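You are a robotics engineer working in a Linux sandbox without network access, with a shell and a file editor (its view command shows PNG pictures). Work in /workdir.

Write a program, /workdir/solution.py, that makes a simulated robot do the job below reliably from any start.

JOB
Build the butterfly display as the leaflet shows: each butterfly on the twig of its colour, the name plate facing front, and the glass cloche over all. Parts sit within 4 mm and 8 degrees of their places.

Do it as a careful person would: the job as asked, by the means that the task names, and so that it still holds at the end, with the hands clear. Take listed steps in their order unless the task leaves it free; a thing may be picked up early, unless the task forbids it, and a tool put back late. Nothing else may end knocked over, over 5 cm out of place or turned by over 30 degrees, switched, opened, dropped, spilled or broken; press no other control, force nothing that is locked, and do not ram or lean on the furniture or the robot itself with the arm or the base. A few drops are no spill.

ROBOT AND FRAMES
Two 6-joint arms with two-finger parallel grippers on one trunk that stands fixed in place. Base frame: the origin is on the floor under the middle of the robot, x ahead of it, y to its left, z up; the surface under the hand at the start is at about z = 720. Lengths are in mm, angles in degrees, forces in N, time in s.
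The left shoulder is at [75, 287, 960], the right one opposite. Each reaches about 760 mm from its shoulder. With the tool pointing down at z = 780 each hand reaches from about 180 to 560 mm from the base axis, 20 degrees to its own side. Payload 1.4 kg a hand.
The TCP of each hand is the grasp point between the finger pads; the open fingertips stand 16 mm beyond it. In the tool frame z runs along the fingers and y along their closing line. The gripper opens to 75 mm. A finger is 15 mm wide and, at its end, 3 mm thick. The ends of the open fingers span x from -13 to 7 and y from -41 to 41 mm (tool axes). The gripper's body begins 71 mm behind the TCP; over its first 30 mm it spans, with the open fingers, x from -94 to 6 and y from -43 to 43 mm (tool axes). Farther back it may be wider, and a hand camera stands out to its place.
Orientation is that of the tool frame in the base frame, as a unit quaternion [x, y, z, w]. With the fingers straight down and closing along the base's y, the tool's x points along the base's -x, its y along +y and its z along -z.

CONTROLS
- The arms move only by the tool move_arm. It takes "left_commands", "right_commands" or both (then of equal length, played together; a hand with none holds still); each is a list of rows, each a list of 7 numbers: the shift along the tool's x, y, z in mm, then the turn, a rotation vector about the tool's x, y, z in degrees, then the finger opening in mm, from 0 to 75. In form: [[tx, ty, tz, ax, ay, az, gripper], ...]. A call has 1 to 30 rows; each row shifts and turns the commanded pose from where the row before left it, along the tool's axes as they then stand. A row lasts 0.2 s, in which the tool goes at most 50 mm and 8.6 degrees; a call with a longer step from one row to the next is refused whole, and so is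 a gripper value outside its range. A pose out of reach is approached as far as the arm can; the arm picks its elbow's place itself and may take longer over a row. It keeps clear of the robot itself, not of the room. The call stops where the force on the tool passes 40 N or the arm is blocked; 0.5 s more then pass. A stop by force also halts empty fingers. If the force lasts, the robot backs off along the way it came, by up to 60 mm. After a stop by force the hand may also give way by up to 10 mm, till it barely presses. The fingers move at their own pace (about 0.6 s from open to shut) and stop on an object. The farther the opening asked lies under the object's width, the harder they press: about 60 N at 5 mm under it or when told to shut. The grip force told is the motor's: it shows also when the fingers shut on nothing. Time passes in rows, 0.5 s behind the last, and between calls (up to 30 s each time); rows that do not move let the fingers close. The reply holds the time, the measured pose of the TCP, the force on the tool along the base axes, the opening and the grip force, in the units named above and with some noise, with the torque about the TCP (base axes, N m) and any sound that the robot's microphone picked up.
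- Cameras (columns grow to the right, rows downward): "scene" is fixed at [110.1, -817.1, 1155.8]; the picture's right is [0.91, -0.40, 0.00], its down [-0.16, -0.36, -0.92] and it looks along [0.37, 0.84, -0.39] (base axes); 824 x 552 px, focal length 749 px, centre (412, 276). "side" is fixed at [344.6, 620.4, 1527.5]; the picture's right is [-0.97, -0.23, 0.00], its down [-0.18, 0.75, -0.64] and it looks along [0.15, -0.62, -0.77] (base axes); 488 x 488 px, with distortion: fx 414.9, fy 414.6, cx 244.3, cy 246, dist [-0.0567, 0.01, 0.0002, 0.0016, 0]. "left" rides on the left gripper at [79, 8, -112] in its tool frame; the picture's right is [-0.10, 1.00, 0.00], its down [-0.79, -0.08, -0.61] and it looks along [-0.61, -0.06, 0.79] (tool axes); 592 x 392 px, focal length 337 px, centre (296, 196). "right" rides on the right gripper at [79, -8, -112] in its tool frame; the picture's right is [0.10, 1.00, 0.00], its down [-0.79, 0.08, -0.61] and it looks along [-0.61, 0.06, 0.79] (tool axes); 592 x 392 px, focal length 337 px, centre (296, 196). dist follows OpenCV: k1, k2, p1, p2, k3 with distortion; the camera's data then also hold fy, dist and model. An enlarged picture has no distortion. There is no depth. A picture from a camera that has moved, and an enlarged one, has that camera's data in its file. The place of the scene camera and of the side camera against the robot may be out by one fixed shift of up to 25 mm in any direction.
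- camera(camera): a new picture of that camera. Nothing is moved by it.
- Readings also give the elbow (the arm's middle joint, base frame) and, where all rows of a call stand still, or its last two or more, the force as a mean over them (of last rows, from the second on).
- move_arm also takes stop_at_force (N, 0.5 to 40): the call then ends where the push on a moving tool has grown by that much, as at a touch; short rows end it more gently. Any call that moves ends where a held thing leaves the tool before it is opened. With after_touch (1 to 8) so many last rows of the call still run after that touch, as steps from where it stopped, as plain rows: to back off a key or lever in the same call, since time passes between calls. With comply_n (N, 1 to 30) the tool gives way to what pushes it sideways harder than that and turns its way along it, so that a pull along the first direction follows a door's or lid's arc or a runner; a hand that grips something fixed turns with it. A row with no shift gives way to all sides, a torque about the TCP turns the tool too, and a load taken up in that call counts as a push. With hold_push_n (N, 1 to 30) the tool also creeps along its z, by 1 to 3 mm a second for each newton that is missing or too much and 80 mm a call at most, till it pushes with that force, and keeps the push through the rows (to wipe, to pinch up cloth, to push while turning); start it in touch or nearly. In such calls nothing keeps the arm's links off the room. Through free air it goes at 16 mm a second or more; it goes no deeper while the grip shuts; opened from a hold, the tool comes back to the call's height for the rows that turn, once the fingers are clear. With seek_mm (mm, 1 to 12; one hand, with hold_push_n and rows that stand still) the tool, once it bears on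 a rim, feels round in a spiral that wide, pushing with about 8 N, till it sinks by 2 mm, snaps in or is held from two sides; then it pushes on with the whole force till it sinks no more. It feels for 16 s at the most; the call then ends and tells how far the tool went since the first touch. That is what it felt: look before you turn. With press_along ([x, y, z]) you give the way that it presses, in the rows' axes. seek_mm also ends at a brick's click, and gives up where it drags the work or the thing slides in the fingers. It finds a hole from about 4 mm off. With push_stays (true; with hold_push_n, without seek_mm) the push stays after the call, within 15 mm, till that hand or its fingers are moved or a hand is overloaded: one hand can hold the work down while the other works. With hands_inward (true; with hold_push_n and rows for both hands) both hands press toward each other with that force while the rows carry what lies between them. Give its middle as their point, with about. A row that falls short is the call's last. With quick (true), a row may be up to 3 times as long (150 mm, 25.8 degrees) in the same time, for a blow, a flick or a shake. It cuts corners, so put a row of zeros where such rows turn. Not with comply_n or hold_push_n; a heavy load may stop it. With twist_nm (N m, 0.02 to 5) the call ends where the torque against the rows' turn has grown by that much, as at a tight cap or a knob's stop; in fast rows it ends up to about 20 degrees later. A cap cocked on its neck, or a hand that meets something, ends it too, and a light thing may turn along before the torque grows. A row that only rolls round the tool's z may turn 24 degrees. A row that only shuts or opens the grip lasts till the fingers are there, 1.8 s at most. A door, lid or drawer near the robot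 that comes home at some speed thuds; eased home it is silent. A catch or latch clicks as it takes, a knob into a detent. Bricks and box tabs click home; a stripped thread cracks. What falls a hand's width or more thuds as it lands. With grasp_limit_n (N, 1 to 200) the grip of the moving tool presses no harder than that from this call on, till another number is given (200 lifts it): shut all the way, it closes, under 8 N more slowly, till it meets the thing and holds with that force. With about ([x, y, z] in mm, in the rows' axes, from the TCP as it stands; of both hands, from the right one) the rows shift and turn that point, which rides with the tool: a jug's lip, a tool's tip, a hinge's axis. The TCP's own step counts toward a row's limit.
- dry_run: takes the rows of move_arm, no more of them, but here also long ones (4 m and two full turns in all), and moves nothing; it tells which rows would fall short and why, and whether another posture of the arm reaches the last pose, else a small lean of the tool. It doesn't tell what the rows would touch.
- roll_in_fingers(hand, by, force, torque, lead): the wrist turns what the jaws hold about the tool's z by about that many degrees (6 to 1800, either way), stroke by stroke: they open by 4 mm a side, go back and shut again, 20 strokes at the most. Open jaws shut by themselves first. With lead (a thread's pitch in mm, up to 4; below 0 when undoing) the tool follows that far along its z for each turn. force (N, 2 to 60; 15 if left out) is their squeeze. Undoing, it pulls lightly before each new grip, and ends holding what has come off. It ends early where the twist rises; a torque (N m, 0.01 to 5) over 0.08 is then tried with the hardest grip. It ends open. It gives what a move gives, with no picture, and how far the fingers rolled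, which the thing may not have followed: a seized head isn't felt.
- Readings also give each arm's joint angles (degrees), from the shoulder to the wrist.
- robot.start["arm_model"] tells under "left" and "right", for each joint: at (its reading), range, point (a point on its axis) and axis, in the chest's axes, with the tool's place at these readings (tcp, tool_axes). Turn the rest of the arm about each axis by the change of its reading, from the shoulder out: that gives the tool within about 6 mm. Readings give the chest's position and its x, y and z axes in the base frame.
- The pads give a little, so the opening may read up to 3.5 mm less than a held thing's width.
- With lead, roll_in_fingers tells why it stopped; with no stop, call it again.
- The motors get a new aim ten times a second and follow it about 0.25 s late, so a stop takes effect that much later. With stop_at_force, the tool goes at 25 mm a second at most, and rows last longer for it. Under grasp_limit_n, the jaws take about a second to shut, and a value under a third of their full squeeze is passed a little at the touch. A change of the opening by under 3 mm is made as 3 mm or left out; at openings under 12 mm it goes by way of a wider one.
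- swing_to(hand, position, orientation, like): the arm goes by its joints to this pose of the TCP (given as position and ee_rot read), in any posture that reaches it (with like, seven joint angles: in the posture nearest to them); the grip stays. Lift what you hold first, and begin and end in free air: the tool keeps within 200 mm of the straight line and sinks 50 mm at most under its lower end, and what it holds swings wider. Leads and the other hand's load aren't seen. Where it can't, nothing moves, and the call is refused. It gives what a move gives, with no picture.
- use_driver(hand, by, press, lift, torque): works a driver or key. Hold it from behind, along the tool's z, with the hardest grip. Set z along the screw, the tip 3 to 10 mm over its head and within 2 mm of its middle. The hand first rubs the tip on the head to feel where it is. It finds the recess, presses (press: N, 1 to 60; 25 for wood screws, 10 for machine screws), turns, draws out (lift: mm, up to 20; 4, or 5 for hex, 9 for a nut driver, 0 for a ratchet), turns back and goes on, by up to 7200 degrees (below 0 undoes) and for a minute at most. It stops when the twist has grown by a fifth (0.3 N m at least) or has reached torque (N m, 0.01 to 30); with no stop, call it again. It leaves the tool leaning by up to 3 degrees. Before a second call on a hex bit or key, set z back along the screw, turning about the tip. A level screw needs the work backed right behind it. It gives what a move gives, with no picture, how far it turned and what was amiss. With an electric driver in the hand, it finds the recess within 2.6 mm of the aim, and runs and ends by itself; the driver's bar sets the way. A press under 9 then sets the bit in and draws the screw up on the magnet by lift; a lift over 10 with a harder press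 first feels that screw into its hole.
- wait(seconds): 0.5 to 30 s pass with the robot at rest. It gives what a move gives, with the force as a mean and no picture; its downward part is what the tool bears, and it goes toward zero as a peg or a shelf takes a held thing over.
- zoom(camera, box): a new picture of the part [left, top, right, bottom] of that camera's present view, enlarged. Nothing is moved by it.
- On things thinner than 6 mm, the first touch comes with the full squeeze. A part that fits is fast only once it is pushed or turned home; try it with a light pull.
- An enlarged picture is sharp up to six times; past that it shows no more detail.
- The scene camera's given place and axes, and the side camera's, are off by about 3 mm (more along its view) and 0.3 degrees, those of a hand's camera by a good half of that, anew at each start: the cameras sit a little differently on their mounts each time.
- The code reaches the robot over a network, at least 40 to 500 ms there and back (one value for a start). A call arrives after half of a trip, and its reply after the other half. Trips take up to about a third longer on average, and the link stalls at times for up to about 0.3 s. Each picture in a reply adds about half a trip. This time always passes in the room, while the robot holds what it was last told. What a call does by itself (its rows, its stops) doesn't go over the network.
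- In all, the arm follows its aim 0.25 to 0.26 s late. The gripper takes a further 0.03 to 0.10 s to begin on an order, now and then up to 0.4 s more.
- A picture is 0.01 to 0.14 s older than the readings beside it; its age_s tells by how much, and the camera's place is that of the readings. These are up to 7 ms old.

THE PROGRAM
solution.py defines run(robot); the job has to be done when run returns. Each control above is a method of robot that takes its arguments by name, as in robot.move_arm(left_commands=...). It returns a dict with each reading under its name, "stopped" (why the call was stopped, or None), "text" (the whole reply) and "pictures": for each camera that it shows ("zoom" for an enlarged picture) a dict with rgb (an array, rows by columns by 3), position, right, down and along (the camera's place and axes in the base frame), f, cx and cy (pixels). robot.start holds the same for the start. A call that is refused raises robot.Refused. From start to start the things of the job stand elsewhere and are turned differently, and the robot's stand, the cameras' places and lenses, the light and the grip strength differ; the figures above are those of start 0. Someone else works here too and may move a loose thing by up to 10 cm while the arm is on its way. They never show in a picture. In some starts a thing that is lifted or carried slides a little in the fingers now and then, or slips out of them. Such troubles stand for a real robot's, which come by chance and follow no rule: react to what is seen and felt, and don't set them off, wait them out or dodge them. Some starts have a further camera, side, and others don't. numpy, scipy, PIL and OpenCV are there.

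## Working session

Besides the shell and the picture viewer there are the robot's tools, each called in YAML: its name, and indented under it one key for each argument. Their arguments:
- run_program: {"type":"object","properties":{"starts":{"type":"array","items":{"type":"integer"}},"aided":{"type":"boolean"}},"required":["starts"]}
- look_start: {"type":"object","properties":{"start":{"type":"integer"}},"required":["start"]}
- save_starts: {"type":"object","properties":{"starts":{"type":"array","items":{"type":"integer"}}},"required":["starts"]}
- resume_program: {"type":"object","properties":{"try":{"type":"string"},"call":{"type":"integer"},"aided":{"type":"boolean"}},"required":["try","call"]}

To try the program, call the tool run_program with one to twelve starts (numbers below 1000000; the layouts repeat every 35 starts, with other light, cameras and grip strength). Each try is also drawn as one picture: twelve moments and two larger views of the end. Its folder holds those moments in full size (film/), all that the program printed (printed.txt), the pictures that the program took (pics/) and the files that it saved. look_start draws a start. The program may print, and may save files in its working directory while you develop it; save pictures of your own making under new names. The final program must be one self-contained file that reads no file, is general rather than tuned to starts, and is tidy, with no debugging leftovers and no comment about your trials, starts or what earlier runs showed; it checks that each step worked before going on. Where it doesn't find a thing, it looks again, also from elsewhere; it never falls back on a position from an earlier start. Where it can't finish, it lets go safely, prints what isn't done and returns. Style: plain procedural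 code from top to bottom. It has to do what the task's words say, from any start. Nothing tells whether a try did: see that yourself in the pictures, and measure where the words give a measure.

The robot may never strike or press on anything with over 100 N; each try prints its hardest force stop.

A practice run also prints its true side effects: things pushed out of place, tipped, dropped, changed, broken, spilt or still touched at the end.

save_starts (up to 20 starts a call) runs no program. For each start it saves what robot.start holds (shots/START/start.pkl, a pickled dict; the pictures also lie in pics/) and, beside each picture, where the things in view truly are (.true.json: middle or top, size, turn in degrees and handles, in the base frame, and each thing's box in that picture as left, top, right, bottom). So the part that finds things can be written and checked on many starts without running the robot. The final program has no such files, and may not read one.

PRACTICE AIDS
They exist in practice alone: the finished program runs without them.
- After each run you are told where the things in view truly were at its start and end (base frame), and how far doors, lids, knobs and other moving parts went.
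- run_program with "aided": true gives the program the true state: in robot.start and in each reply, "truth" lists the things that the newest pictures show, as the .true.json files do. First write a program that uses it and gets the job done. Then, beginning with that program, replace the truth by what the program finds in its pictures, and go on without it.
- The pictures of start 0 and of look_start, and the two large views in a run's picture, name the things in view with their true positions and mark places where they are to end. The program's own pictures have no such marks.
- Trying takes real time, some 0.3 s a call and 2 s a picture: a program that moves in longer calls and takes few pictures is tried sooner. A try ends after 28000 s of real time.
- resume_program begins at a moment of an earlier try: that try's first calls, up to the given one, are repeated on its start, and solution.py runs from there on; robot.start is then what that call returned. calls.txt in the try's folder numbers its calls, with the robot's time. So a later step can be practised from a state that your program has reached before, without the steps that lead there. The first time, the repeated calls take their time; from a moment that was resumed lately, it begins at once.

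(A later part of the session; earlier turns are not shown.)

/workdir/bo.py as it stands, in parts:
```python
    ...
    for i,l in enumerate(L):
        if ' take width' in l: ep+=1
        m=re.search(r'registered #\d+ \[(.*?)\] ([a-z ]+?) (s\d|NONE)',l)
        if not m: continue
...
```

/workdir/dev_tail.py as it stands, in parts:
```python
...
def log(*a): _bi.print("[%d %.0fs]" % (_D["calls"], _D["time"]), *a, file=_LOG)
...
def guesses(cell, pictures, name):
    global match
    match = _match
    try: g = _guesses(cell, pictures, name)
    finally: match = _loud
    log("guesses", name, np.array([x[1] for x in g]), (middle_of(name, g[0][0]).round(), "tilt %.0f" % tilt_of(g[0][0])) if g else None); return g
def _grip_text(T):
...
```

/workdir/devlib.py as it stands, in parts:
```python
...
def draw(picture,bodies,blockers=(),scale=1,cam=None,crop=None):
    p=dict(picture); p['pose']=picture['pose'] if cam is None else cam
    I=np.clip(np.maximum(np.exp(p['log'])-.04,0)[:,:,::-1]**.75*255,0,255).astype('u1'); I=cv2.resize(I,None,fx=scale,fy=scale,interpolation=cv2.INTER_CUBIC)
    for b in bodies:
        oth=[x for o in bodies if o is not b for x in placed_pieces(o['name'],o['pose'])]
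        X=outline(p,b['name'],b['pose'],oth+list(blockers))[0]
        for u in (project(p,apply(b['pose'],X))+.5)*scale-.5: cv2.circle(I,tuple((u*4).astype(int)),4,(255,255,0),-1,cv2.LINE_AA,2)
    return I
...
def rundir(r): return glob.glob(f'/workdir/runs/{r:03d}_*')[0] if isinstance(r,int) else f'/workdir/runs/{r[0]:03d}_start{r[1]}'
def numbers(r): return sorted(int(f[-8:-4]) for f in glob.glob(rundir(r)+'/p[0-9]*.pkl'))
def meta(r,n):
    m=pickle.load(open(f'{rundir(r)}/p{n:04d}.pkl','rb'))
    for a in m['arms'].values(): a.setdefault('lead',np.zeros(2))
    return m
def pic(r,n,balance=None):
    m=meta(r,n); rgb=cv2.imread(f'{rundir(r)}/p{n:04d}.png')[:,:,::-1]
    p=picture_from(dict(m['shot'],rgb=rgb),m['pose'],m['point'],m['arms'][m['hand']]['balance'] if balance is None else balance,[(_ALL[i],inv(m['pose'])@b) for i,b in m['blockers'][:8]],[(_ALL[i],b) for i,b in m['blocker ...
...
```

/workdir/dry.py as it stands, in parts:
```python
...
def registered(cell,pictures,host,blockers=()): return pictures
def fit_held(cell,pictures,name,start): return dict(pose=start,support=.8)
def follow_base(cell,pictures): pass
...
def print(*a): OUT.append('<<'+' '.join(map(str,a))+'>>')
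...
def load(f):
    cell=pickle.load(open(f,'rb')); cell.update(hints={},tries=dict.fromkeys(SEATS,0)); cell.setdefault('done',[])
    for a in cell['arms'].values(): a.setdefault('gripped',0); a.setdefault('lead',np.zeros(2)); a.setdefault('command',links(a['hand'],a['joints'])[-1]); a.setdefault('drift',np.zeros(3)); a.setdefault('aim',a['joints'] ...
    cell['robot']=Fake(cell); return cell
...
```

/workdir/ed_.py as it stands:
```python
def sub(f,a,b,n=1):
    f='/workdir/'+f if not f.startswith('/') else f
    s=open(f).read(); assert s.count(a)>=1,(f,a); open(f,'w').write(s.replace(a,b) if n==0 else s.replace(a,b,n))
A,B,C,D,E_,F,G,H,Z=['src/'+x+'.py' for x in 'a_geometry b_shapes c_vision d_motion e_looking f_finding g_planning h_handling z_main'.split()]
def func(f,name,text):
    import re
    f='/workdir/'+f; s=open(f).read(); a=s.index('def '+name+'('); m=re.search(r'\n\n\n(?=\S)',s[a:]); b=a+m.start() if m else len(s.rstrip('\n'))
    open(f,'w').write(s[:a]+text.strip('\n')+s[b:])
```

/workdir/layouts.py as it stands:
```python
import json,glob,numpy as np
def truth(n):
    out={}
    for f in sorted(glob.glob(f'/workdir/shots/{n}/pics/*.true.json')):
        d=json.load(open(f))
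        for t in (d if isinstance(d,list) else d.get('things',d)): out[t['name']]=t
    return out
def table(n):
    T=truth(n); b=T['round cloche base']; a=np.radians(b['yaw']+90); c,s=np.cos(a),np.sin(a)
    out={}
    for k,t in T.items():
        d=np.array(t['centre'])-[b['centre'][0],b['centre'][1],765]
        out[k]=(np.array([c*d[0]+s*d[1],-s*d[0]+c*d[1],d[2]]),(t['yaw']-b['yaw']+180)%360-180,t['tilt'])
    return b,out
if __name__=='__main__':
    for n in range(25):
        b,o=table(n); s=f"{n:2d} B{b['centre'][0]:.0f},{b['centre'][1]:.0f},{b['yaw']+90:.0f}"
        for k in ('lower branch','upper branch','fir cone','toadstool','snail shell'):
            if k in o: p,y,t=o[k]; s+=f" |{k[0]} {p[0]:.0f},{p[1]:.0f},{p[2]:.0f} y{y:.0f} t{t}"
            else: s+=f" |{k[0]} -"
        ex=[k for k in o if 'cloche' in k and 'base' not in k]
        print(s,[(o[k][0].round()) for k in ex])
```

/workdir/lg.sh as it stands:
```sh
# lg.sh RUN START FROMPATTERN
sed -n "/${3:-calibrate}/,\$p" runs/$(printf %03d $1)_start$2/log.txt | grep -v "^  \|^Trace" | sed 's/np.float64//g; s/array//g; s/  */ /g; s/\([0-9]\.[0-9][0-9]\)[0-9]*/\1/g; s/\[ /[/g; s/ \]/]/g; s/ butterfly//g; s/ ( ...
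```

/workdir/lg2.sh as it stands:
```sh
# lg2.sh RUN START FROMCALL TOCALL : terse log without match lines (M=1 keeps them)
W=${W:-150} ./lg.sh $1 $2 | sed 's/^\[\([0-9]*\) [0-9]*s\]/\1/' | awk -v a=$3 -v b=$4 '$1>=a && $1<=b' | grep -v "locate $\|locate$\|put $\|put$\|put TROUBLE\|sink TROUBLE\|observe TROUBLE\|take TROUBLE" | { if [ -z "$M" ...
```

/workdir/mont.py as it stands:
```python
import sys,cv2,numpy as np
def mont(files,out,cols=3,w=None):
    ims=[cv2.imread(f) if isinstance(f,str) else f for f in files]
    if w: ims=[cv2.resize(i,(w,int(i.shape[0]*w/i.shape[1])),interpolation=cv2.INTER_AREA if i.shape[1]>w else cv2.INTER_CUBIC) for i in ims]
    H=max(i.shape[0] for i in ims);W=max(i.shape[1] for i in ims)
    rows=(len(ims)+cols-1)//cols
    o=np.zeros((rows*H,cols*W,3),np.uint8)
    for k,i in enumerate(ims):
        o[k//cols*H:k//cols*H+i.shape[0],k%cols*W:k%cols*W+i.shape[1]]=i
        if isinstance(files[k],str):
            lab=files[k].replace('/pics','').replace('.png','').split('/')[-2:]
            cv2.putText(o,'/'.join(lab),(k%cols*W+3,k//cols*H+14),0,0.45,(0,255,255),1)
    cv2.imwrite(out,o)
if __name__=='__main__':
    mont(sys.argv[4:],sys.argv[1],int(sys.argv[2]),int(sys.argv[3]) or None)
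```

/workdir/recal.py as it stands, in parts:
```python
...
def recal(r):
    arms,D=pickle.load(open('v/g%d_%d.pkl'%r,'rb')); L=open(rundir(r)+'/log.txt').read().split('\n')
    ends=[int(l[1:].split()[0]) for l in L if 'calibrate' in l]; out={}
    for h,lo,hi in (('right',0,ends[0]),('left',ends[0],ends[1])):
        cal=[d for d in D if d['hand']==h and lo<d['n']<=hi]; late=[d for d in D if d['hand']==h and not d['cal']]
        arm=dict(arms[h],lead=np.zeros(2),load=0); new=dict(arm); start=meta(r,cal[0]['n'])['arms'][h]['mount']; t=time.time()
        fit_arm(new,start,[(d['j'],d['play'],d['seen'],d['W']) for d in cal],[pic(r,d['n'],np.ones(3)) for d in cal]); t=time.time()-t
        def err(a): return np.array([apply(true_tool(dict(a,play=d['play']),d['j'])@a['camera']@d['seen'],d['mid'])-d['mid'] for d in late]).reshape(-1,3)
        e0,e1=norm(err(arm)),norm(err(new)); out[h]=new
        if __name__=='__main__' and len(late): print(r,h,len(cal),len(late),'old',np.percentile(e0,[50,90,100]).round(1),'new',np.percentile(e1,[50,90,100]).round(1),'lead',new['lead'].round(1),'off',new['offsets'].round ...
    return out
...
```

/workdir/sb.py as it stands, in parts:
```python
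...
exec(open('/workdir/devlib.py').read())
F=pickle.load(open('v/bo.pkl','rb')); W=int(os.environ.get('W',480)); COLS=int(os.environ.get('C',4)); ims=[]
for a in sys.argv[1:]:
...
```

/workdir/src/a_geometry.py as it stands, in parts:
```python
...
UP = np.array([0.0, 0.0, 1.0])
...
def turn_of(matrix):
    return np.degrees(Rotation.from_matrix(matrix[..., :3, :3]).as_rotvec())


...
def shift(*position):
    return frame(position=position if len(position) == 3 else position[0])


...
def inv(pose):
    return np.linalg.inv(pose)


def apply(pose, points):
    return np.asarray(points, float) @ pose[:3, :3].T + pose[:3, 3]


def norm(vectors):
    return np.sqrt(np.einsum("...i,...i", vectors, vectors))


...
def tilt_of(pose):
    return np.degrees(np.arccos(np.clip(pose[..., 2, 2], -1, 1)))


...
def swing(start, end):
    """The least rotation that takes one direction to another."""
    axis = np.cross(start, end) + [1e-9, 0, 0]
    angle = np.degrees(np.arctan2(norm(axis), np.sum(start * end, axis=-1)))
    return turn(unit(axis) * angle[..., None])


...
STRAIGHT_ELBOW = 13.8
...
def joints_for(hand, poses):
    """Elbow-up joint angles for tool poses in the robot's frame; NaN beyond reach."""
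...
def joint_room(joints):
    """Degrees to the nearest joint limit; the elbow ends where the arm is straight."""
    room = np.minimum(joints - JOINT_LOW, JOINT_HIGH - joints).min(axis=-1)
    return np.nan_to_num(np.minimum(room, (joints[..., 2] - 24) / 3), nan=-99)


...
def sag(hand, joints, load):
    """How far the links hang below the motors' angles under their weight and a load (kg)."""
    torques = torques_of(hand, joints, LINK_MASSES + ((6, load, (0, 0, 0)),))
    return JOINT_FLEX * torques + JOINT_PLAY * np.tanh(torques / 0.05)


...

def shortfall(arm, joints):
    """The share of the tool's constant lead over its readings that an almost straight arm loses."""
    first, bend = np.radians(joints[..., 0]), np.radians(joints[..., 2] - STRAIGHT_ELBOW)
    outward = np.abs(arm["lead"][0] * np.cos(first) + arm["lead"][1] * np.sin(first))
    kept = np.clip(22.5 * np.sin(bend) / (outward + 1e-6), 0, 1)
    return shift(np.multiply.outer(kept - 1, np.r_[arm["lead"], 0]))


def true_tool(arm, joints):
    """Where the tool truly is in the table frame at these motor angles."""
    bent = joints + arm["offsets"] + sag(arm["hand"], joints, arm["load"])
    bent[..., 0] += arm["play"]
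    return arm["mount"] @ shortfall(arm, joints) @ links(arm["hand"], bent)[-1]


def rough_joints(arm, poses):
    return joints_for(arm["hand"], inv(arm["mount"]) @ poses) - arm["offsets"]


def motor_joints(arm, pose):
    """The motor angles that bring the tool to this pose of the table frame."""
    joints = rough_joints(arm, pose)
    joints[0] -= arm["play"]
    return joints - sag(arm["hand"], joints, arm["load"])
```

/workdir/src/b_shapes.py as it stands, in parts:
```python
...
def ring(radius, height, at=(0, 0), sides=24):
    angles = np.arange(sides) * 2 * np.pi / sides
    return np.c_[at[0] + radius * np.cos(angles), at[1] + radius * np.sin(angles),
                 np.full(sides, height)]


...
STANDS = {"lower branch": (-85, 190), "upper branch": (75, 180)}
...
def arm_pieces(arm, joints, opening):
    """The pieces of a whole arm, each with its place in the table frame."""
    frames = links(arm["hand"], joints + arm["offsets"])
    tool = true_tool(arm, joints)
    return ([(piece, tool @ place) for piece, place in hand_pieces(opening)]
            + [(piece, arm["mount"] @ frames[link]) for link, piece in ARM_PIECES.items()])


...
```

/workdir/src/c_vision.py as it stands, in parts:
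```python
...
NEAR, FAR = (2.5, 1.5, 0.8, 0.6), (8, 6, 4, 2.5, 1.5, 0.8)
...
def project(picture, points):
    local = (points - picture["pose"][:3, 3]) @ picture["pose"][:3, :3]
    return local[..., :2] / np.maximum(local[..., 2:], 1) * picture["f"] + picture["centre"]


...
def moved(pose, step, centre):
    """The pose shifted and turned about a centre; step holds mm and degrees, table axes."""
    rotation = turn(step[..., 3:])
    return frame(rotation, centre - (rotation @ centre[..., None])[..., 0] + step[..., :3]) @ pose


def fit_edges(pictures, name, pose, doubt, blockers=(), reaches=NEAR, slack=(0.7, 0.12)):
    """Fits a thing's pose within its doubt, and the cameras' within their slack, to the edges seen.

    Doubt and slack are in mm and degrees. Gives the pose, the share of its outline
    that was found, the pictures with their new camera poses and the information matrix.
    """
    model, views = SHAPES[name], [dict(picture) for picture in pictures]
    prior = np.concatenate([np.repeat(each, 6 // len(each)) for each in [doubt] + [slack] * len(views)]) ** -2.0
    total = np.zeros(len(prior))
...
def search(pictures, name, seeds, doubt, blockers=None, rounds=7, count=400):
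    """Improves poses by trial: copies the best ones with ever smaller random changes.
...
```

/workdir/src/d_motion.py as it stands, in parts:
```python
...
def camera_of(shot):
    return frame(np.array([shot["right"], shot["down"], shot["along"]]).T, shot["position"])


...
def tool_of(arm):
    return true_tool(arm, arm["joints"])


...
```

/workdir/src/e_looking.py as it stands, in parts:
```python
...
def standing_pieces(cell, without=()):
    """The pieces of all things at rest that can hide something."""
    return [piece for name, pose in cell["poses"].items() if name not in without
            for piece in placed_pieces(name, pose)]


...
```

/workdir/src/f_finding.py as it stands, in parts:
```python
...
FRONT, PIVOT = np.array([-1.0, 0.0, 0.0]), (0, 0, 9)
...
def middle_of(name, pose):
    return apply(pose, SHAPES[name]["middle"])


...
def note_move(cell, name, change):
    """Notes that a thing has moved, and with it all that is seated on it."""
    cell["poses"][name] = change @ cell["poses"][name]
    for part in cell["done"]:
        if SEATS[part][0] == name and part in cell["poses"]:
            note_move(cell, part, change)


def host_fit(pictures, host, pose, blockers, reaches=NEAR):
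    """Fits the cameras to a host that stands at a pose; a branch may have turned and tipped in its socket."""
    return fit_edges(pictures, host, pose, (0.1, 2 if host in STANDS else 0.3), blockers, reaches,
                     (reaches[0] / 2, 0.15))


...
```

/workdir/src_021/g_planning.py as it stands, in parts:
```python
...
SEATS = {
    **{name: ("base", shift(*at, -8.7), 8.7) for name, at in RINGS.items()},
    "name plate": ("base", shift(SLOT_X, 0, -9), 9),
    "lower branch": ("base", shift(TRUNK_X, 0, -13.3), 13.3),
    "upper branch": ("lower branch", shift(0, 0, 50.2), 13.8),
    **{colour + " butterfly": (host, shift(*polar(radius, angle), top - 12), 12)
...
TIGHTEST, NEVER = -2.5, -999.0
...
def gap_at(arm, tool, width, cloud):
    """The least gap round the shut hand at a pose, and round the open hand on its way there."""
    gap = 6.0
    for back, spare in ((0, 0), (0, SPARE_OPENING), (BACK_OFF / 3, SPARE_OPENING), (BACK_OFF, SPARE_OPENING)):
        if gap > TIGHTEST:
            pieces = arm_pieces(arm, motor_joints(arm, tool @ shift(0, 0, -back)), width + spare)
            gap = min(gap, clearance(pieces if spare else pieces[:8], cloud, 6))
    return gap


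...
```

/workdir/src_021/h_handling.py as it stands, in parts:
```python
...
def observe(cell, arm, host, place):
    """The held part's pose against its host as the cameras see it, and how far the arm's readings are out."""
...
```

```bash
cd /workdir && cat > e1.py <<'EOF'
from ed_ import *
func(A,'shortfall','''
def shortfall(arm, joints):
    """What an almost straight arm loses of the lead that its tool has over the readings."""
    first, bend = np.radians(joints[..., 0]), np.radians(joints[..., 2] - STRAIGHT_ELBOW)
    outward = np.abs(arm["lead"][0] * np.cos(first) + arm["lead"][1] * np.sin(first))
    kept = np.clip(22.5 * np.sin(bend) / (outward + 1e-6), 0, 1)
    return np.multiply.outer(1 - kept, np.r_[arm["lead"], 0])
''')
sub(A,'@ shortfall(arm, joints) @','@ shift(-shortfall(arm, joints)) @')
func(A,'rough_joints','''
def rough_joints(arm, poses, rounds=3):
    """Motor angles for tool poses of the table frame, leaving out the sag."""
    poses, short = inv(arm["mount"]) @ poses, np.zeros(3)
    for _ in range(rounds):
        joints = joints_for(arm["hand"], shift(short) @ poses) - arm["offsets"]
        short = shortfall(arm, joints)
    return joints
''')
sub(A,'joints = rough_joints(arm, pose)\n','joints = rough_joints(arm, pose, 10)\n')
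sub(G,'''            pieces = arm_pieces(arm, motor_joints(arm, tool @ shift(0, 0, -back)), width + spare)
''','''            joints = motor_joints(arm, tool @ shift(0, 0, -back))
            if joint_room(joints) < 0:
                return NEVER
            pieces = arm_pieces(arm, joints, width + spare)
''')
EOF
python3 e1.py; cat reach.py; grep -n "def shift" -A2 src/a_geometry.py
```

```text
# plan merits of the butterflies with nominal arms for the shown layouts
exec(open('/workdir/devlib.py').read())
import layouts
cell=pickle.load(open(sorted(glob.glob(rundir((21,0))+'/cp*.pkl'))[0],'rb')); cl=cell['poses']['cloche']
def desc(T):
    y=heading(T[:,1])-90; d=spin(2,-y)@T
    return 'y%.0f p%.0f'%(wrap(y),np.degrees(np.arctan2(d[0,2],-d[2,2])))
S=sorted(range(25),key=lambda s:-true_base(s)[0,3]); print([(s,*true_base(s)[:2,3].astype(int).tolist()) for s in S])
for s in (S[:int(sys.argv[1])] if len(sys.argv)==2 else map(int,sys.argv[1:])):
    for a in cell['arms'].values(): a.update(mount=inv(true_base(s))@shift(SHOULDER[a['hand']])@spin(1,-.6)@inv(shift(SHOULDER[a['hand']])),offsets=np.zeros(6),lead=np.zeros(3))
    T=[x for x in layouts.table(s) if isinstance(x,dict) and "red butterfly" in x][0]; P=dict(base=np.eye(4),tray=np.eye(4),cloche=cl); cell['poses']=P; out=[]
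    for n in BUTTERFLIES: P[n]=min(HOLDERS[n],key=lambda h:norm(h[:2,3]-np.array(T[n][0] if np.ndim(T[n][0]) else T[n])[:2]))
    for step in STEPS[:-1]:
        for n in step:
            if n in BUTTERFLIES:
                try:
                    m=plan(cell,n); a=cell['arms'][m['hand']]; out.append('%s %.0f%s %s q%.0f,%.0f%s'%(n[:3],m['merit']+20,m['hand'][0],desc(m['tool']),*[rough_joints(a,m[k]@m['tool'])[2] for k in ('start','end')],'' if m['final'] else ' STOP'))
                except Trouble: out.append(n[:3]+' NONE')
            P[n]=seat_of(cell,n)
    print(s,' | '.join(out),flush=True)
43:def shift(*position):
44-    return frame(position=position if len(position) == 3 else position[0])
45-
```

```bash
cd /workdir && sed -i 's/lead=np.zeros(3)/lead=np.array([float(os.environ.get("LEAD",0)),0])/' reach.py && cat > e1.py <<'EOF'
from ed_ import *
func(F,'host_starts','''
def host_starts(picture, host, pose, blockers):
    """The poses from which a host is sought, each with its reaches and a handicap; the likeliest first."""
    yield pose, NEAR, 0
    by_colour = search([picture], host, [pose], (6, 0.1), blockers)[0]
    handicap = 0.03 + 0.006 * norm(middle_of(host, by_colour) - middle_of(host, pose))
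    yield by_colour, NEAR, handicap
    if host in STANDS:
        turns = np.r_[np.outer((0, -4, 4, -8, 8), UP), ring(4, 0, sides=6)]
        for start, extra in ((pose, 0), (by_colour, handicap)):
            pivot = apply(start, PIVOT)
            upright = moved(start, np.r_[0, 0, 0, turn_of(swing(start[:3, 2], UP))], pivot)
            for turned in moved(upright, np.c_[0 * turns, turns], pivot):
                yield turned, NEAR, 0.04 + extra
    yield pose, FAR, 0.2
''')
func(F,'registered','''
def registered(cell, pictures, host, blockers=()):
    """The pictures with their cameras placed by a host that they show; None if they do not show it.

    A picture in which the host should be seen, but is not, is marked as adrift.
    """
    known, blockers = cell["poses"][host], standing_pieces(cell, [host]) + list(blockers)
    enough, fits = 0.35 if host == "base" else 0.5, []
    for picture in pictures:
        best = dict(support=enough, pose=known, pictures=[picture])
        for start, reaches, handicap in host_starts(picture, host, known, blockers):
            fit = host_fit([picture], host, start, blockers, reaches)
            best = max(best, dict(fit, support=fit["support"] - handicap), key=lambda each: each["support"])
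            if best["support"] > 0.72 or not fit["sought"][0]:
                break
        fits.append(best)
    if all(each["support"] == enough for each in fits):
        return None
    joint = []
    for pose in (each["pose"] for each in fits if each["support"] > enough):
        views = [dict(each["pictures"][0], pose=shift(middle_of(host, pose) - middle_of(host, each["pose"]))
                      @ each["pictures"][0]["pose"]) for each in fits]
        joint.append(host_fit(views, host, pose, blockers))
    fit = max(joint, key=lambda each: each["support"])
    if host in STANDS:
        note_move(cell, host, shift(apply(known, PIVOT) - apply(fit["pose"], PIVOT)) @ fit["pose"] @ inv(known))
    return [dict(view, pose=cell["poses"][host] @ inv(fit["pose"]) @ view["pose"], adrift=adrift)
            for view, adrift in zip(fit["pictures"], fit["found"] < 0.8 * enough * (fit["sought"] - 10))]
''')
EOF
python3 e1.py
cat > bo2.py <<'EOF'
# bo2.py run/start ... : replays observe; per-picture shares for host and part
exec(open('/workdir/devlib.py').read())
import re
_fe=fit_edges; LAST={}
def fit_edges(pictures,name,*a,**k):
    r=_fe(pictures,name,*a,**k); LAST.setdefault(name,[]).append(r); return r
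out=[]; FITS={}
for a in sys.argv[1:]:
    r=tuple(map(int,a.split('/'))); L=open(rundir(r)+'/log.txt').read().split('\n'); ep=0; rec=[]
    for i,l in enumerate(L):
        if ' take width' in l: ep+=1
        m=re.search(r'registered #\d+ \[(.*?)\] ([a-z ]+?) (s\d|NONE)',l)
        if not m: continue
        j=i+1
        while ' match ' in L[j] or ' fit_held ' in L[j]: j+=1
        if ' observe ' not in L[j]: continue
        ns=list(map(int,m[1].split(','))); host=m[2]; M=meta(r,ns[-1]); arm=M['arms'][meta(r,ns[0])['hand']]; name=arm['holds']
        if os.environ.get('N') and not re.search(os.environ['N'],name+' '+str(ns[-1])): continue
        cell=dict(arms=M['arms'],poses=M['poses'],done=[n for n,p in M['poses'].items() if n in SEATS and norm(p[:2,3])<80])
        pics=[pic(r,n) for n in ns]; pictures_of=lambda *a:pics; LAST.clear(); t=time.time()
        try: pose,drift=observe(cell,arm,host,SEATS[name][1])
        except Trouble as e: print(a,ns[-1],name,'TROUBLE',e); continue
        f=[f for f in LAST[name] if np.allclose(f['pose'],pose)][0]; h=max((x for x in LAST[host] if len(x['pictures'])>1),key=lambda x:x['support'])
        FITS[r,ns[-1]]=(ns,[dict(name=name,pose=pose),dict(name=host,pose=cell['poses'][host])],[p['pose'] for p in f['pictures']])
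        rec.append(dict(a=a,ep=ep,name=name,host=host,n=ns[-1],foot=(inv(shift(drift)@tool_of(arm))@pose)[:3,3],f=f['found'],s=f['sought'],hf=h['found'],hs=h['sought'],drift=drift,t=time.time()-t,tilt=tilt_of(cell['poses'][host]),off=(inv(cell['poses'][host]@SEATS[name][1])@pose)[:3,3]))
    for x in rec: x['dev']=norm(x['foot']-np.median([y['foot'] for y in rec if y['ep']==x['ep']],axis=0))
    out+=rec
    for x in rec:
        if x['name']!='cloche' and (x['dev']>2 or (x['f']/(x['s']+1)).min()<.5 or (x['hf']/(x['hs']+1)).min()<.5 or x['hs'].min()<40 or x['s'].min()<15 or os.environ.get('V')):
            print(a,x['n'],x['name'][:6],'dev %.1f'%x['dev'],'part',' '.join('%d/%d'%z for z in zip(x['f'],x['s'])),'host',' '.join('%d/%d'%z for z in zip(x['hf'],x['hs'])),'drift',x['drift'].round(),'tilt %.0f'%x['tilt'],flush=True)
    print(a,len(rec),'t %.1f'%np.mean([x['t'] for x in rec]))
pickle.dump(FITS,open('v/bo.pkl','wb')); pickle.dump(out,open('v/bo2_%s.pkl'%sys.argv[1].replace('/','_'),'wb'))
EOF
export OMP_NUM_THREADS=1 OPENBLAS_NUM_THREADS=1; (python3 bo2.py 21/18 21/3 > v/o1.txt 2>&1 &  python3 bo2.py 21/0 21/13 > v/o2.txt 2>&1; wait); cat v/o1.txt v/o2.txt; cat sb.py
```

```text
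21/18 119 fir co dev 1.4 part 36/71 23/46 host 176/185 237/249 drift [-0.  0. -0.] tilt 0
21/18 122 fir co dev 2.0 part 42/70 19/42 host 174/180 238/250 drift [-1. -0. -0.] tilt 0
21/18 161 snail dev 2.3 part 66/98 53/63 host 232/240 198/222 drift [ 1.  2. -0.] tilt 0
21/18 264 name p dev 5.0 part 49/60 109/141 host 84/91 78/109 drift [ 2. -2.  1.] tilt 0
21/18 268 name p dev 1.4 part 53/63 84/136 host 41/92 76/109 drift [-2.  2. -1.] tilt 0
21/18 343 name p dev 2.1 part 32/36 87/94 host 75/81 69/78 drift [ 1. -2.  2.] tilt 0
21/18 389 lower  dev 0.9 part 395/442 267/387 host 38/53 21/149 drift [-0. -1. -0.] tilt 0
21/18 392 lower  dev 1.5 part 376/438 161/372 host 40/54 23/142 drift [-0. -1. -0.] tilt 0
21/18 423 lower  dev 0.3 part 308/420 178/320 host 38/39 85/114 drift [-1. -0. -1.] tilt 0
21/18 428 lower  dev 0.3 part 301/403 213/317 host 29/37 57/105 drift [-1. -0. -1.] tilt 0
21/18 431 lower  dev 1.0 part 294/366 212/288 host 35/38 58/83 drift [-1.  1. -1.] tilt 0
21/18 499 white  dev 4.1 part 112/160 74/91 host 202/267 341/414 drift [-13.   7.  -2.] tilt 1
21/18 505 white  dev 3.3 part 128/159 13/51 host 189/225 270/305 drift [-3.  1.  3.] tilt 0
21/18 511 white  dev 3.7 part 126/157 30/60 host 181/228 252/303 drift [-3.  1.  3.] tilt 0
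21/18 517 white  dev 3.5 part 126/158 25/54 host 193/225 271/305 drift [-3.  1.  3.] tilt 0
21/18 520 white  dev 3.3 part 126/159 28/58 host 188/221 254/303 drift [-3.  1.  3.] tilt 0
21/18 548 white  dev 2.9 part 115/163 29/54 host 337/384 213/241 drift [-1. -1.  3.] tilt 0
21/18 552 white  dev 1.1 part 121/157 28/62 host 308/372 196/231 drift [-0. -1.  2.] tilt 0
21/18 571 white  dev 2.3 part 120/154 39/71 host 311/375 201/224 drift [-0. -0.  3.] tilt 0
21/18 899 green  dev 2.1 part 123/165 32/40 host 224/288 231/298 drift [-11.   5.  -0.] tilt 1
21/18 72 t 0.4
21/3 122 fir co dev 2.3 part 54/64 19/44 host 173/182 165/172 drift [-0. -0.  1.] tilt 0
21/3 14 t 0.2
21/0 393 white  dev 3.6 part 125/139 105/119 host 248/263 264/287 drift [ 1. -1. -0.] tilt 1
21/0 403 white  dev 2.6 part 130/142 96/111 host 214/222 256/288 drift [ 1. -0. -0.] tilt 1
21/0 409 white  dev 2.4 part 130/141 88/107 host 225/238 262/287 drift [ 1. -1. -0.] tilt 1
21/0 415 white  dev 5.7 part 128/143 53/101 host 230/246 257/290 drift [ 1. -0. -0.] tilt 1
21/0 428 white  dev 2.6 part 131/139 101/110 host 239/269 271/318 drift [ 2. -1. -2.] tilt 6
21/0 90 t 0.3
21/13 146 snail dev 2.3 part 45/45 49/72 host 116/116 213/216 drift [-0.  3. -1.] tilt 0
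21/13 151 snail dev 2.8 part 43/43 55/74 host 86/86 206/210 drift [ 0.  4. -2.] tilt 0
21/13 176 snail dev 4.9 part 24/34 29/36 host 142/152 163/169 drift [-5. -2. -1.] tilt 0
21/13 193 snail dev 2.2 part 39/40 4/5 host 104/111 83/102 drift [-4. -2. -1.] tilt 0
21/13 198 snail dev 2.5 part 41/41 0/0 host 104/111 72/93 drift [-4. -1. -1.] tilt 0
21/13 275 toadst dev 2.1 part 40/42 15/15 host 51/55 46/47 drift [1. 1. 0.] tilt 0
21/13 278 toadst dev 2.1 part 39/45 4/4 host 53/59 46/47 drift [ 1. -0.  1.] tilt 0
21/13 548 orange dev 1.6 part 92/130 5/6 host 84/102 210/269 drift [-0.  0.  0.] tilt 0
21/13 551 orange dev 0.9 part 112/133 5/8 host 83/101 211/248 drift [ 0. -1.  0.] tilt 1
21/13 590 upper  dev 0.6 part 160/226 168/247 host 0/0 256/318 drift [-0.  0.  0.] tilt 0
21/13 594 upper  dev 0.7 part 165/237 258/345 host 0/0 246/297 drift [-0. -0.  0.] tilt 0
21/13 611 upper  dev 0.6 part 142/200 283/353 host 25/28 221/257 drift [ 1.  1. -2.] tilt 0
21/13 697 yellow dev 2.2 part 94/133 84/115 host 111/125 337/402 drift [-0. -0.  1.] tilt 0
21/13 703 yellow dev 2.2 part 89/126 76/94 host 114/130 339/414 drift [-1.  2.  0.] tilt 0
21/13 80 t 0.3
# sb.py run/start:pic ... : draws the fits of the last bo.py
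exec(open('/workdir/devlib.py').read())
F=pickle.load(open('v/bo.pkl','rb')); W=int(os.environ.get('W',480)); COLS=int(os.environ.get('C',4)); ims=[]
for a in sys.argv[1:]:
    r,n=a.split(':'); r=tuple(map(int,r.split('/'))); ns,bodies,cams=F[r,int(n)]
    for n,cam in zip(ns,cams):
        I=cv2.resize(draw(pic(r,n),[] if os.environ.get('RAW') else bodies,(),1,cam),(W,W*392//592),interpolation=cv2.INTER_AREA if W<592 else cv2.INTER_CUBIC); cv2.putText(I,f'{r[1]} p{n}',(4,14),0,.5,(0,255,255),1); ims.append(I)
while len(ims)%COLS: ims.append(ims[0]*0)
cv2.imwrite('/workdir/v/a.png',np.vstack([np.hstack(ims[i:i+COLS]) for i in range(0,len(ims),COLS)]))
```

```bash
cd /workdir && export OMP_NUM_THREADS=1; N='white.* (393|415|505|517|499|403)' python3 bo2.py 21/0 21/18 >/dev/null; python3 sb.py 21/0:393 21/0:415 21/18:499 21/18:505; ./lg2.sh 21 0 375 440 | cut -c1-120
```

```text
376 is_seated white False [-137.3 -331.1 -51.9 -0.5 -0.7 0.2]
376 plan white merit -9 right [0 -1 20] y-90 p-20
380 is_seated white False [-138.1 -331.1 -52.5 -0.6 -0.7 0.5]
387 take width 10.6
393 #98 lower branch s0.91 tilt 0.9 yaw -0.6
393 fit_held #99 s0.86 d[-2.4 1.5 2.4 -0. 0.8 0.]
393 off [-0.1 -0.6 23.9 -0. 1.3 0.2]
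399 #100 lower branch s0.90 tilt 1.0 yaw -0.7
399 fit_held #101 s0.87 d[1.7 -1.6 -3.3 -0.2 -0. -0.]
399 off [1.7 -2.1 16.2 -0.3 -0.4 0.5]
403 #102 lower branch s0.90 tilt 0.9 yaw -0.6
403 fit_held #103 s0.86 d[1.6 -0.1 3.3 -0.4 -2.5 0.]
403 off [1.8 0.6 19.1 -0.8 -3. 0.]
409 #104 lower branch s0.91 tilt 0.9 yaw -0.5
409 fit_held #105 s0.84 d[-1.4 0.6 -4.4 0.1 1.6 0.]
409 off [-0.9 -0.2 14.2 0.4 2. 0.1]
415 #106 lower branch s0.89 tilt 0.8 yaw -0.6
415 fit_held #107 s0.71 d[-0.1 4.4 0.3 7.3 0.6 0.1]
415 off [-1.6 4.7 12.6 7.1 0.7 -0.3]
428 #108 lower branch s0.85 tilt 5.7 yaw -0.1
428 fit_held #109 s0.90 d[0.1 -2.5 1.8 -7. -0.7 -0.1]
428 off [-0.4 -6.3 11.3 -4.1 -4.8 -1.3]
429 PRINT white: it does not go in; trying again
430 plan white merit -33 right [-1 -2 22] y-90 p-13 STOP [-95. -305. -31. 0. 0. 0.]
435 #110 tray s0.97 tilt 0.0 yaw 0.0
435 fit_held #111 s0.91 d[-0.1 -5.4 1.6 -7.2 -0.3 -0.1]
435 off [-1.4 -4.5 26.1 -7.4 0.1 -0.2]
439 #112 tray s0.96 tilt 0.0 yaw 0.0
439 fit_held #113 s0.88 d[0.8 0.3 1. -0.3 -0.8 -0.]
439 off [1.9 0.8 17.7 0. -1. 0.2]
```

View /workdir/v/a.png

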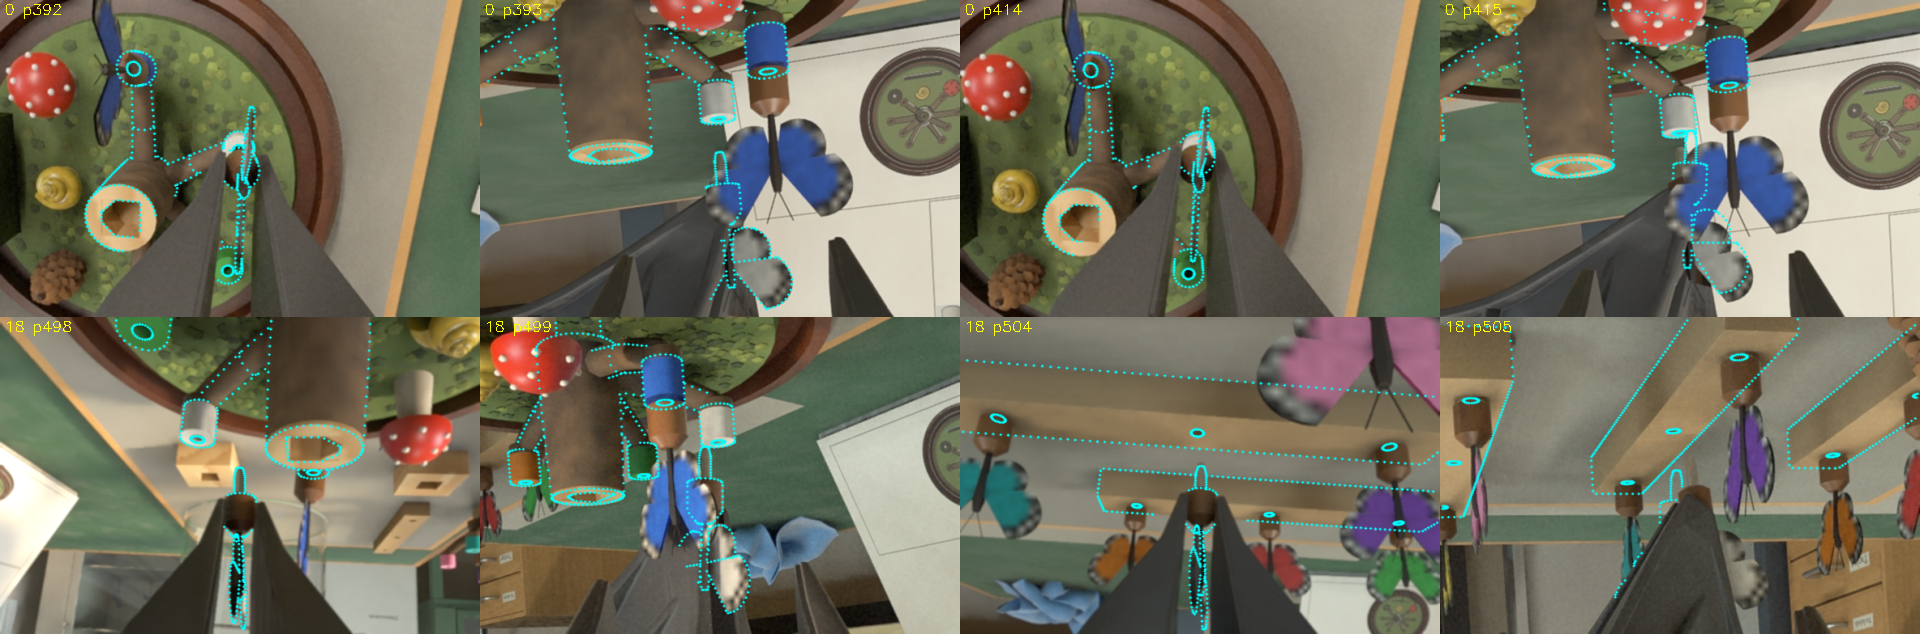

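```bash
cd /workdir && export OMP_NUM_THREADS=1; N='white.* (393|399|403|409)' V=1 python3 bo2.py 21/0; cat > sz.py <<'EOF'
# sz.py run/start:pic ... : enlarged crop round the held part in the last picture
exec(open('/workdir/devlib.py').read())
F=pickle.load(open('v/bo.pkl','rb')); ims=[]
for a in sys.argv[1:]:
    r,n=a.split(':'); r=tuple(map(int,r.split('/'))); ns,bodies,cams=F[r,int(n)]; k=int(os.environ.get('K',-1))
    p=dict(pic(r,ns[k]),pose=cams[k]); m=meta(r,ns[k]); I=draw(p,bodies[:1],standing_pieces(m),2)
    c=(project(p,middle_of(bodies[0]['name'],bodies[0]['pose']))*2); I=cv2.getRectSubPix(I,(400,520),tuple(map(float,c))); cv2.putText(I,f'{r[1]} p{n}',(4,14),0,.5,(0,255,255),1); ims.append(I)
cv2.imwrite('/workdir/v/a.png',np.hstack(ims))
EOF
python3 sz.py 21/0:393 21/0:399 21/0:403 21/0:409
```

```text
21/0 393 white  dev 3.1 part 125/139 105/119 host 248/263 264/287 drift [ 1. -1. -0.] tilt 1
21/0 399 white  dev 1.4 part 134/140 92/109 host 246/257 255/287 drift [ 1. -1. -0.] tilt 1
21/0 403 white  dev 2.5 part 132/144 97/111 host 214/222 256/288 drift [ 1. -0. -0.] tilt 1
21/0 409 white  dev 2.6 part 131/141 88/108 host 225/238 262/287 drift [ 1. -1. -0.] tilt 1
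21/0 4 t 0.3
```

View /workdir/v/a.png

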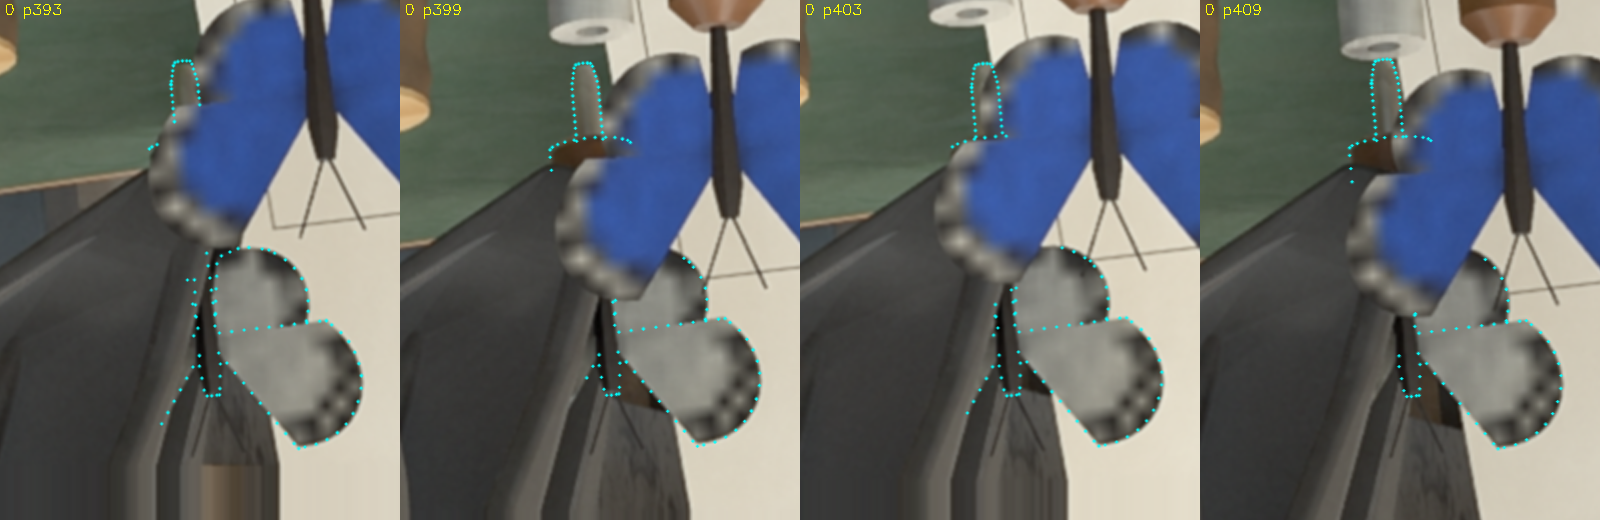

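```bash
cd /workdir && cat > t.py <<'EOF'
exec(open('/workdir/devlib.py').read())
for r in ((21,0),(21,13),(21,18)):
    D=[]
    for n in numbers(r)[25:]:
        m=meta(r,n); a=m['arms'][m['hand']]; j=joints_for(a['hand'],camera_of(m['shot'])@inv(a['lens']))
        d=true_tool(a,j)[:3,3]-tool_of(a)[:3,3]; D.append(norm(d))
        if r==(21,0) and 390<n<430: print(n,m['hand'],d.round(1),(j-a['joints']).round(2),a['joints'].round(0),tool_of(a)[:3,3].round(1))
    print(r,np.percentile(D,[50,80,90,95,99,100]))
EOF
python3 t.py; cat mvs.py; python3 mvs.py 21 0 388 416
```

```text
392 right [-1.3  0.9 -1.3] [ 0.14 -0.11  0.48 -0.26 -0.01  0.12] [ 20.  64.  44.  66.  19. 111.] [47.4 18.2 75. ]
393 left [ 0.3 -0.1  0.2] [ 0.04  0.07 -0.27  0.38 -0.01 -0.18] [-49.  18. 121.  -8.  30. -23.] [-88.   59.3 108.3]
398 right [ 0.2  0.6 -0. ] [ 0.02 -0.01  0.08 -0.22  0.11  0.03] [ 20.  62.  49.  62.  18. 111.] [46.5 18.6 70.7]
399 left [ 0.3 -0.1  0.2] [ 0.04  0.07 -0.27  0.38 -0.   -0.18] [-49.  18. 121.  -8.  30. -23.] [-88.   59.3 108.3]
402 right [ 0.3 -0.   1. ] [-0.01  0.01 -0.26  0.26 -0.01  0.11] [ 20.  62.  50.  61.  18. 112.] [45.4 21.  70.4]
403 left [ 0.3 -0.1  0.2] [ 0.04  0.07 -0.27  0.38 -0.   -0.18] [-49.  18. 121.  -8.  30. -23.] [-88.   59.3 108.3]
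408 right [-0.1  1.4 -0.1] [ 0.15 -0.04  0.11 -0.27 -0.02 -0.07] [ 19.  66.  42.  68.  20. 112.] [45.8 20.1 70. ]
409 left [ 0.3 -0.1  0.2] [ 0.04  0.07 -0.27  0.38 -0.   -0.18] [-49.  18. 121.  -8.  30. -23.] [-88.   59.2 108.3]
414 right [ 0.2 -0.1  0.3] [-0.01  0.01 -0.08  0.04 -0.03 -0.02] [ 20.  62.  49.  62.  19. 113.] [43.9 19.9 68.1]
415 left [ 0.3 -0.1  0.2] [ 0.04  0.07 -0.27  0.37 -0.01 -0.18] [-49.  18. 121.  -8.  30. -23.] [-88.   59.2 108.3]
427 right [-0.2  2.6 -0.4] [ 0.3   0.43 -0.78  0.33 -0.1   0.27] [ 22.  66.  41.  69.  12. 114.] [45.6 18.7 63.1]
428 left [ 0.3 -0.   0.2] [ 0.05  0.05 -0.24  0.36 -0.02 -0.17] [-49.  18. 121.  -8.  30. -23.] [-88.   59.2 108.3]
(21, 0) [0.42 0.7  1.01 1.28 1.84 2.68]
(21, 13) [0.43 0.59 0.76 0.99 1.39 1.96]
(21, 18) [0.46 0.74 0.95 1.18 1.89 2.64]
# mvs.py RUN START from to : tool readings per move
exec(open('/workdir/devlib.py').read())
r=tuple(map(int,sys.argv[1:3])); a,b=map(int,sys.argv[3:5])
L=pickle.load(open(rundir(r)+'/log.pkl','rb')); ns=numbers(r); m=meta(r,[n for n in ns if n<=a][-1])
for call,h,k,rep,cmd in L['moves']:
    if a<=call<=b:
        arm=m['arms'][h]; j=joints_for(h,reading_of(rep,h)); jc=joints_for(h,cmd); T=true_tool(arm,j); Tc=true_tool(arm,jc)
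        print(call,h[0],len(k[h+'_commands']),'cmd',Tc[:3,3].round(1),'at',T[:3,3].round(1),'z',T[:3,2].round(2),'lag',(jc-j).round(2),'F',np.round(rep[h+'_contact_force']).astype(int),'w',rep[h+'_width'],rep['stopped'] or '')
388 r 16 cmd [45.4 21.1 83.6] at [43.4 23.3 86.4] z [-0.01  0.35 -0.94] lag [-0.32  0.5  -0.29 -0.08  0.12  0.05] F [6 2 0] w 10.6 
389 r 2 cmd [47.2 15.5 73.2] at [45.9 16.2 76.1] z [-0.02  0.35 -0.94] lag [-0.11  0.26  0.19 -0.56  0.02  0.17] F [-4 -1  0] w 10.6 
390 r 1 cmd [48.  18.2 75.5] at [47.8 18.1 76.2] z [-0.01  0.35 -0.94] lag [-0.    0.31 -0.47  0.28  0.02  0.03] F [11  3  0] w 10.6 
391 l 6 cmd [-85.2  57.2 104.9] at [-88.   59.2 108.3] z [ 0.78 -0.16 -0.6 ] lag [ 0.11  1.09 -0.6  -0.49 -0.03 -0.08] F [-1  2  1] w 37.4 
394 r 2 cmd [47.9 19.3 72.3] at [46.4 19.6 69.1] z [ 0.01  0.34 -0.94] lag [-0.12 -0.2  -0.23  0.07  0.14 -0.11] F [10  2 -1] w 10.6 
395 r 1 cmd [47.9 18.6 71.1] at [46.4 18.5 69.5] z [ 0.01  0.34 -0.94] lag [-0.06 -0.01 -0.28 -0.02  0.08  0.09] F [-6 -2  0] w 10.6 
396 r 1 cmd [47.2 17.3 64.1] at [47.1 18.7 64.9] z [ 0.01  0.34 -0.94] lag [-0.14 -0.33  0.85 -0.63  0.    0.12] F [ 9  2 -1] w 10.6 
397 r 2 cmd [49.1 16.4 72.1] at [47.5 16.9 70.7] z [ 0.01  0.34 -0.94] lag [-0.11 -0.24  0.22 -0.42  0.01  0.11] F [ 5  3 -1] w 10.6 
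400 r 1 cmd [46.4 19.9 72.1] at [45.6 18.6 71.2] z [ 0.01  0.34 -0.94] lag [ 0.12 -0.41  0.67 -0.88 -0.07  0.24] F [-11  -5   0] w 10.6 
401 r 1 cmd [45.7 21.7 72. ] at [45.4 21.  70.4] z [ 0.01  0.34 -0.94] lag [-0.   -0.32  0.39 -0.4   0.21  0.1 ] F [-7 -3 -1] w 10.6 
404 r 3 cmd [44.8 19.4 65.3] at [43.4 21.7 67.2] z [-0.04  0.36 -0.93] lag [-0.34  0.43 -0.36  0.1   0.22 -0.18] F [11  4  0] w 10.6 
405 r 1 cmd [46.9 16.7 65.8] at [45.3 17.8 65.5] z [-0.04  0.36 -0.93] lag [-0.22  0.14 -0.25 -0.01  0.2  -0.01] F [-11  -2   0] w 10.6 
406 r 1 cmd [47.4 17.2 67.7] at [45.1 18.6 66.2] z [-0.04  0.36 -0.93] lag [-0.25  0.35 -0.98  0.49  0.09 -0.12] F [-11  -3   0] w 10.6 
407 r 1 cmd [48.  17.3 69. ] at [46.6 18.7 70. ] z [-0.04  0.36 -0.93] lag [-0.22  0.36 -0.41  0.07  0.14 -0.11] F [0 1 0] w 10.6 
410 r 2 cmd [47.9 19.1 75.4] at [47.  18.4 74.3] z [-0.01  0.35 -0.94] lag [-0.01 -0.26  0.38 -0.64  0.17 -0.19] F [-9 -4  1] w 10.6 
411 r 1 cmd [46.5 21.  73.9] at [46.3 21.2 73.9] z [-0.01  0.35 -0.94] lag [-0.02 -0.43  0.87 -0.79 -0.04 -0.15] F [5 1 0] w 10.6 
412 r 1 cmd [45.5 20.4 72.7] at [44.4 19.9 70.7] z [-0.    0.35 -0.94] lag [ 0.   -0.09 -0.21 -0.03  0.05  0.03] F [ 0  0 -1] w 10.6 
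413 r 1 cmd [45.3 20.5 69.4] at [43.9 19.9 68.1] z [-0.01  0.35 -0.94] lag [-0.03  0.47 -1.16  0.62  0.1  -0.27] F [1 0 0] w 10.6 
416 r 6 cmd [45.9 20.1 74.1] at [46.8 19.8 75.3] z [-0.    0.23 -0.97] lag [ 0.14 -0.41  1.03 -0.69 -0.27  0.  ] F [-3  0  0] w 10.6 
```

```bash
cd /workdir && sed -n 388,404p runs/021_start0/calls.txt | cut -c1-200; ls runs/021_start0/pics | head -5; ls runs/021_start0/pics | wc -l; python3 - <<'EOF'
import pickle
for n in (392,393,398,399): print(pickle.load(open('/workdir/runs/021_start0/p%04d.pkl'%n,'rb'))['shot'])
L=pickle.load(open('/workdir/runs/021_start0/log.pkl','rb'))
for call,h,k,rep,cmd in L['moves']:
    if call in (390,391): print(call,rep['time'],rep['right_position'],rep['right_ee_rot'],rep['right_joint angles'])
EOF
```

```text
388 573.1 s move_arm
389 574.3 s move_arm
390 575.8 s move_arm
391 578.4 s move_arm
392 578.7 s zoom
393 579.1 s zoom
394 580.7 s move_arm
395 582.2 s move_arm
396 583.7 s move_arm
397 585.1 s move_arm
398 585.3 s zoom
399 585.8 s zoom
400 587.2 s move_arm
401 588.3 s move_arm
402 588.5 s zoom
403 589.0 s zoom
404 590.8 s move_arm
000_left.json
000_left.png
000_right.json
000_right.png
000_scene.json
872
{'position': array([538. ,   7.8, 969.7]), 'right': array([9.968e-01, 8.000e-02, 1.000e-04]), 'down': array([ 0.0759, -0.9459,  0.3153]), 'along': array([ 0.0253, -0.3143, -0.9489]), 'f': 557.7, 'cx': 301.0, 'cy': 267.6, 'age_s': 0.038}
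{'position': array([274. ,  38.9, 880.8]), 'right': array([0.2578, 0.9626, 0.0833]), 'down': array([-0.0632, -0.0692,  0.9956]), 'along': array([ 0.9641, -0.2619,  0.0429]), 'f': 942.2, 'cx': 304.1, 'cy': 438.7, 'age_s': 0.016}
{'position': array([535.4,   6.5, 966.4]), 'right': array([0.9963, 0.0805, 0.0316]), 'down': array([ 0.0666, -0.9465,  0.3157]), 'along': array([ 0.0553, -0.3125, -0.9483]), 'f': 546.4, 'cx': 302.9, 'cy': 265.1, 'age_s': 0.017}
{'position': array([274. ,  38.9, 880.8]), 'right': array([0.2578, 0.9626, 0.0833]), 'down': array([-0.0632, -0.0692,  0.9956]), 'along': array([ 0.9641, -0.2618,  0.0429]), 'f': 938.6, 'cx': 303.2, 'cy': 442.1, 'age_s': 0.028}
390 575.8 [543.3, -29.9, 840.1] [0.702, 0.691, 0.112, -0.128] [19.6, 63.9, 0.0, 44.4, 66.0, 71.3, 111.5]
391 578.4 [543.2, -30.3, 838.9] [0.703, 0.691, 0.11, -0.128] [19.6, 63.9, 0.0, 44.6, 65.9, 71.3, 111.5]
```

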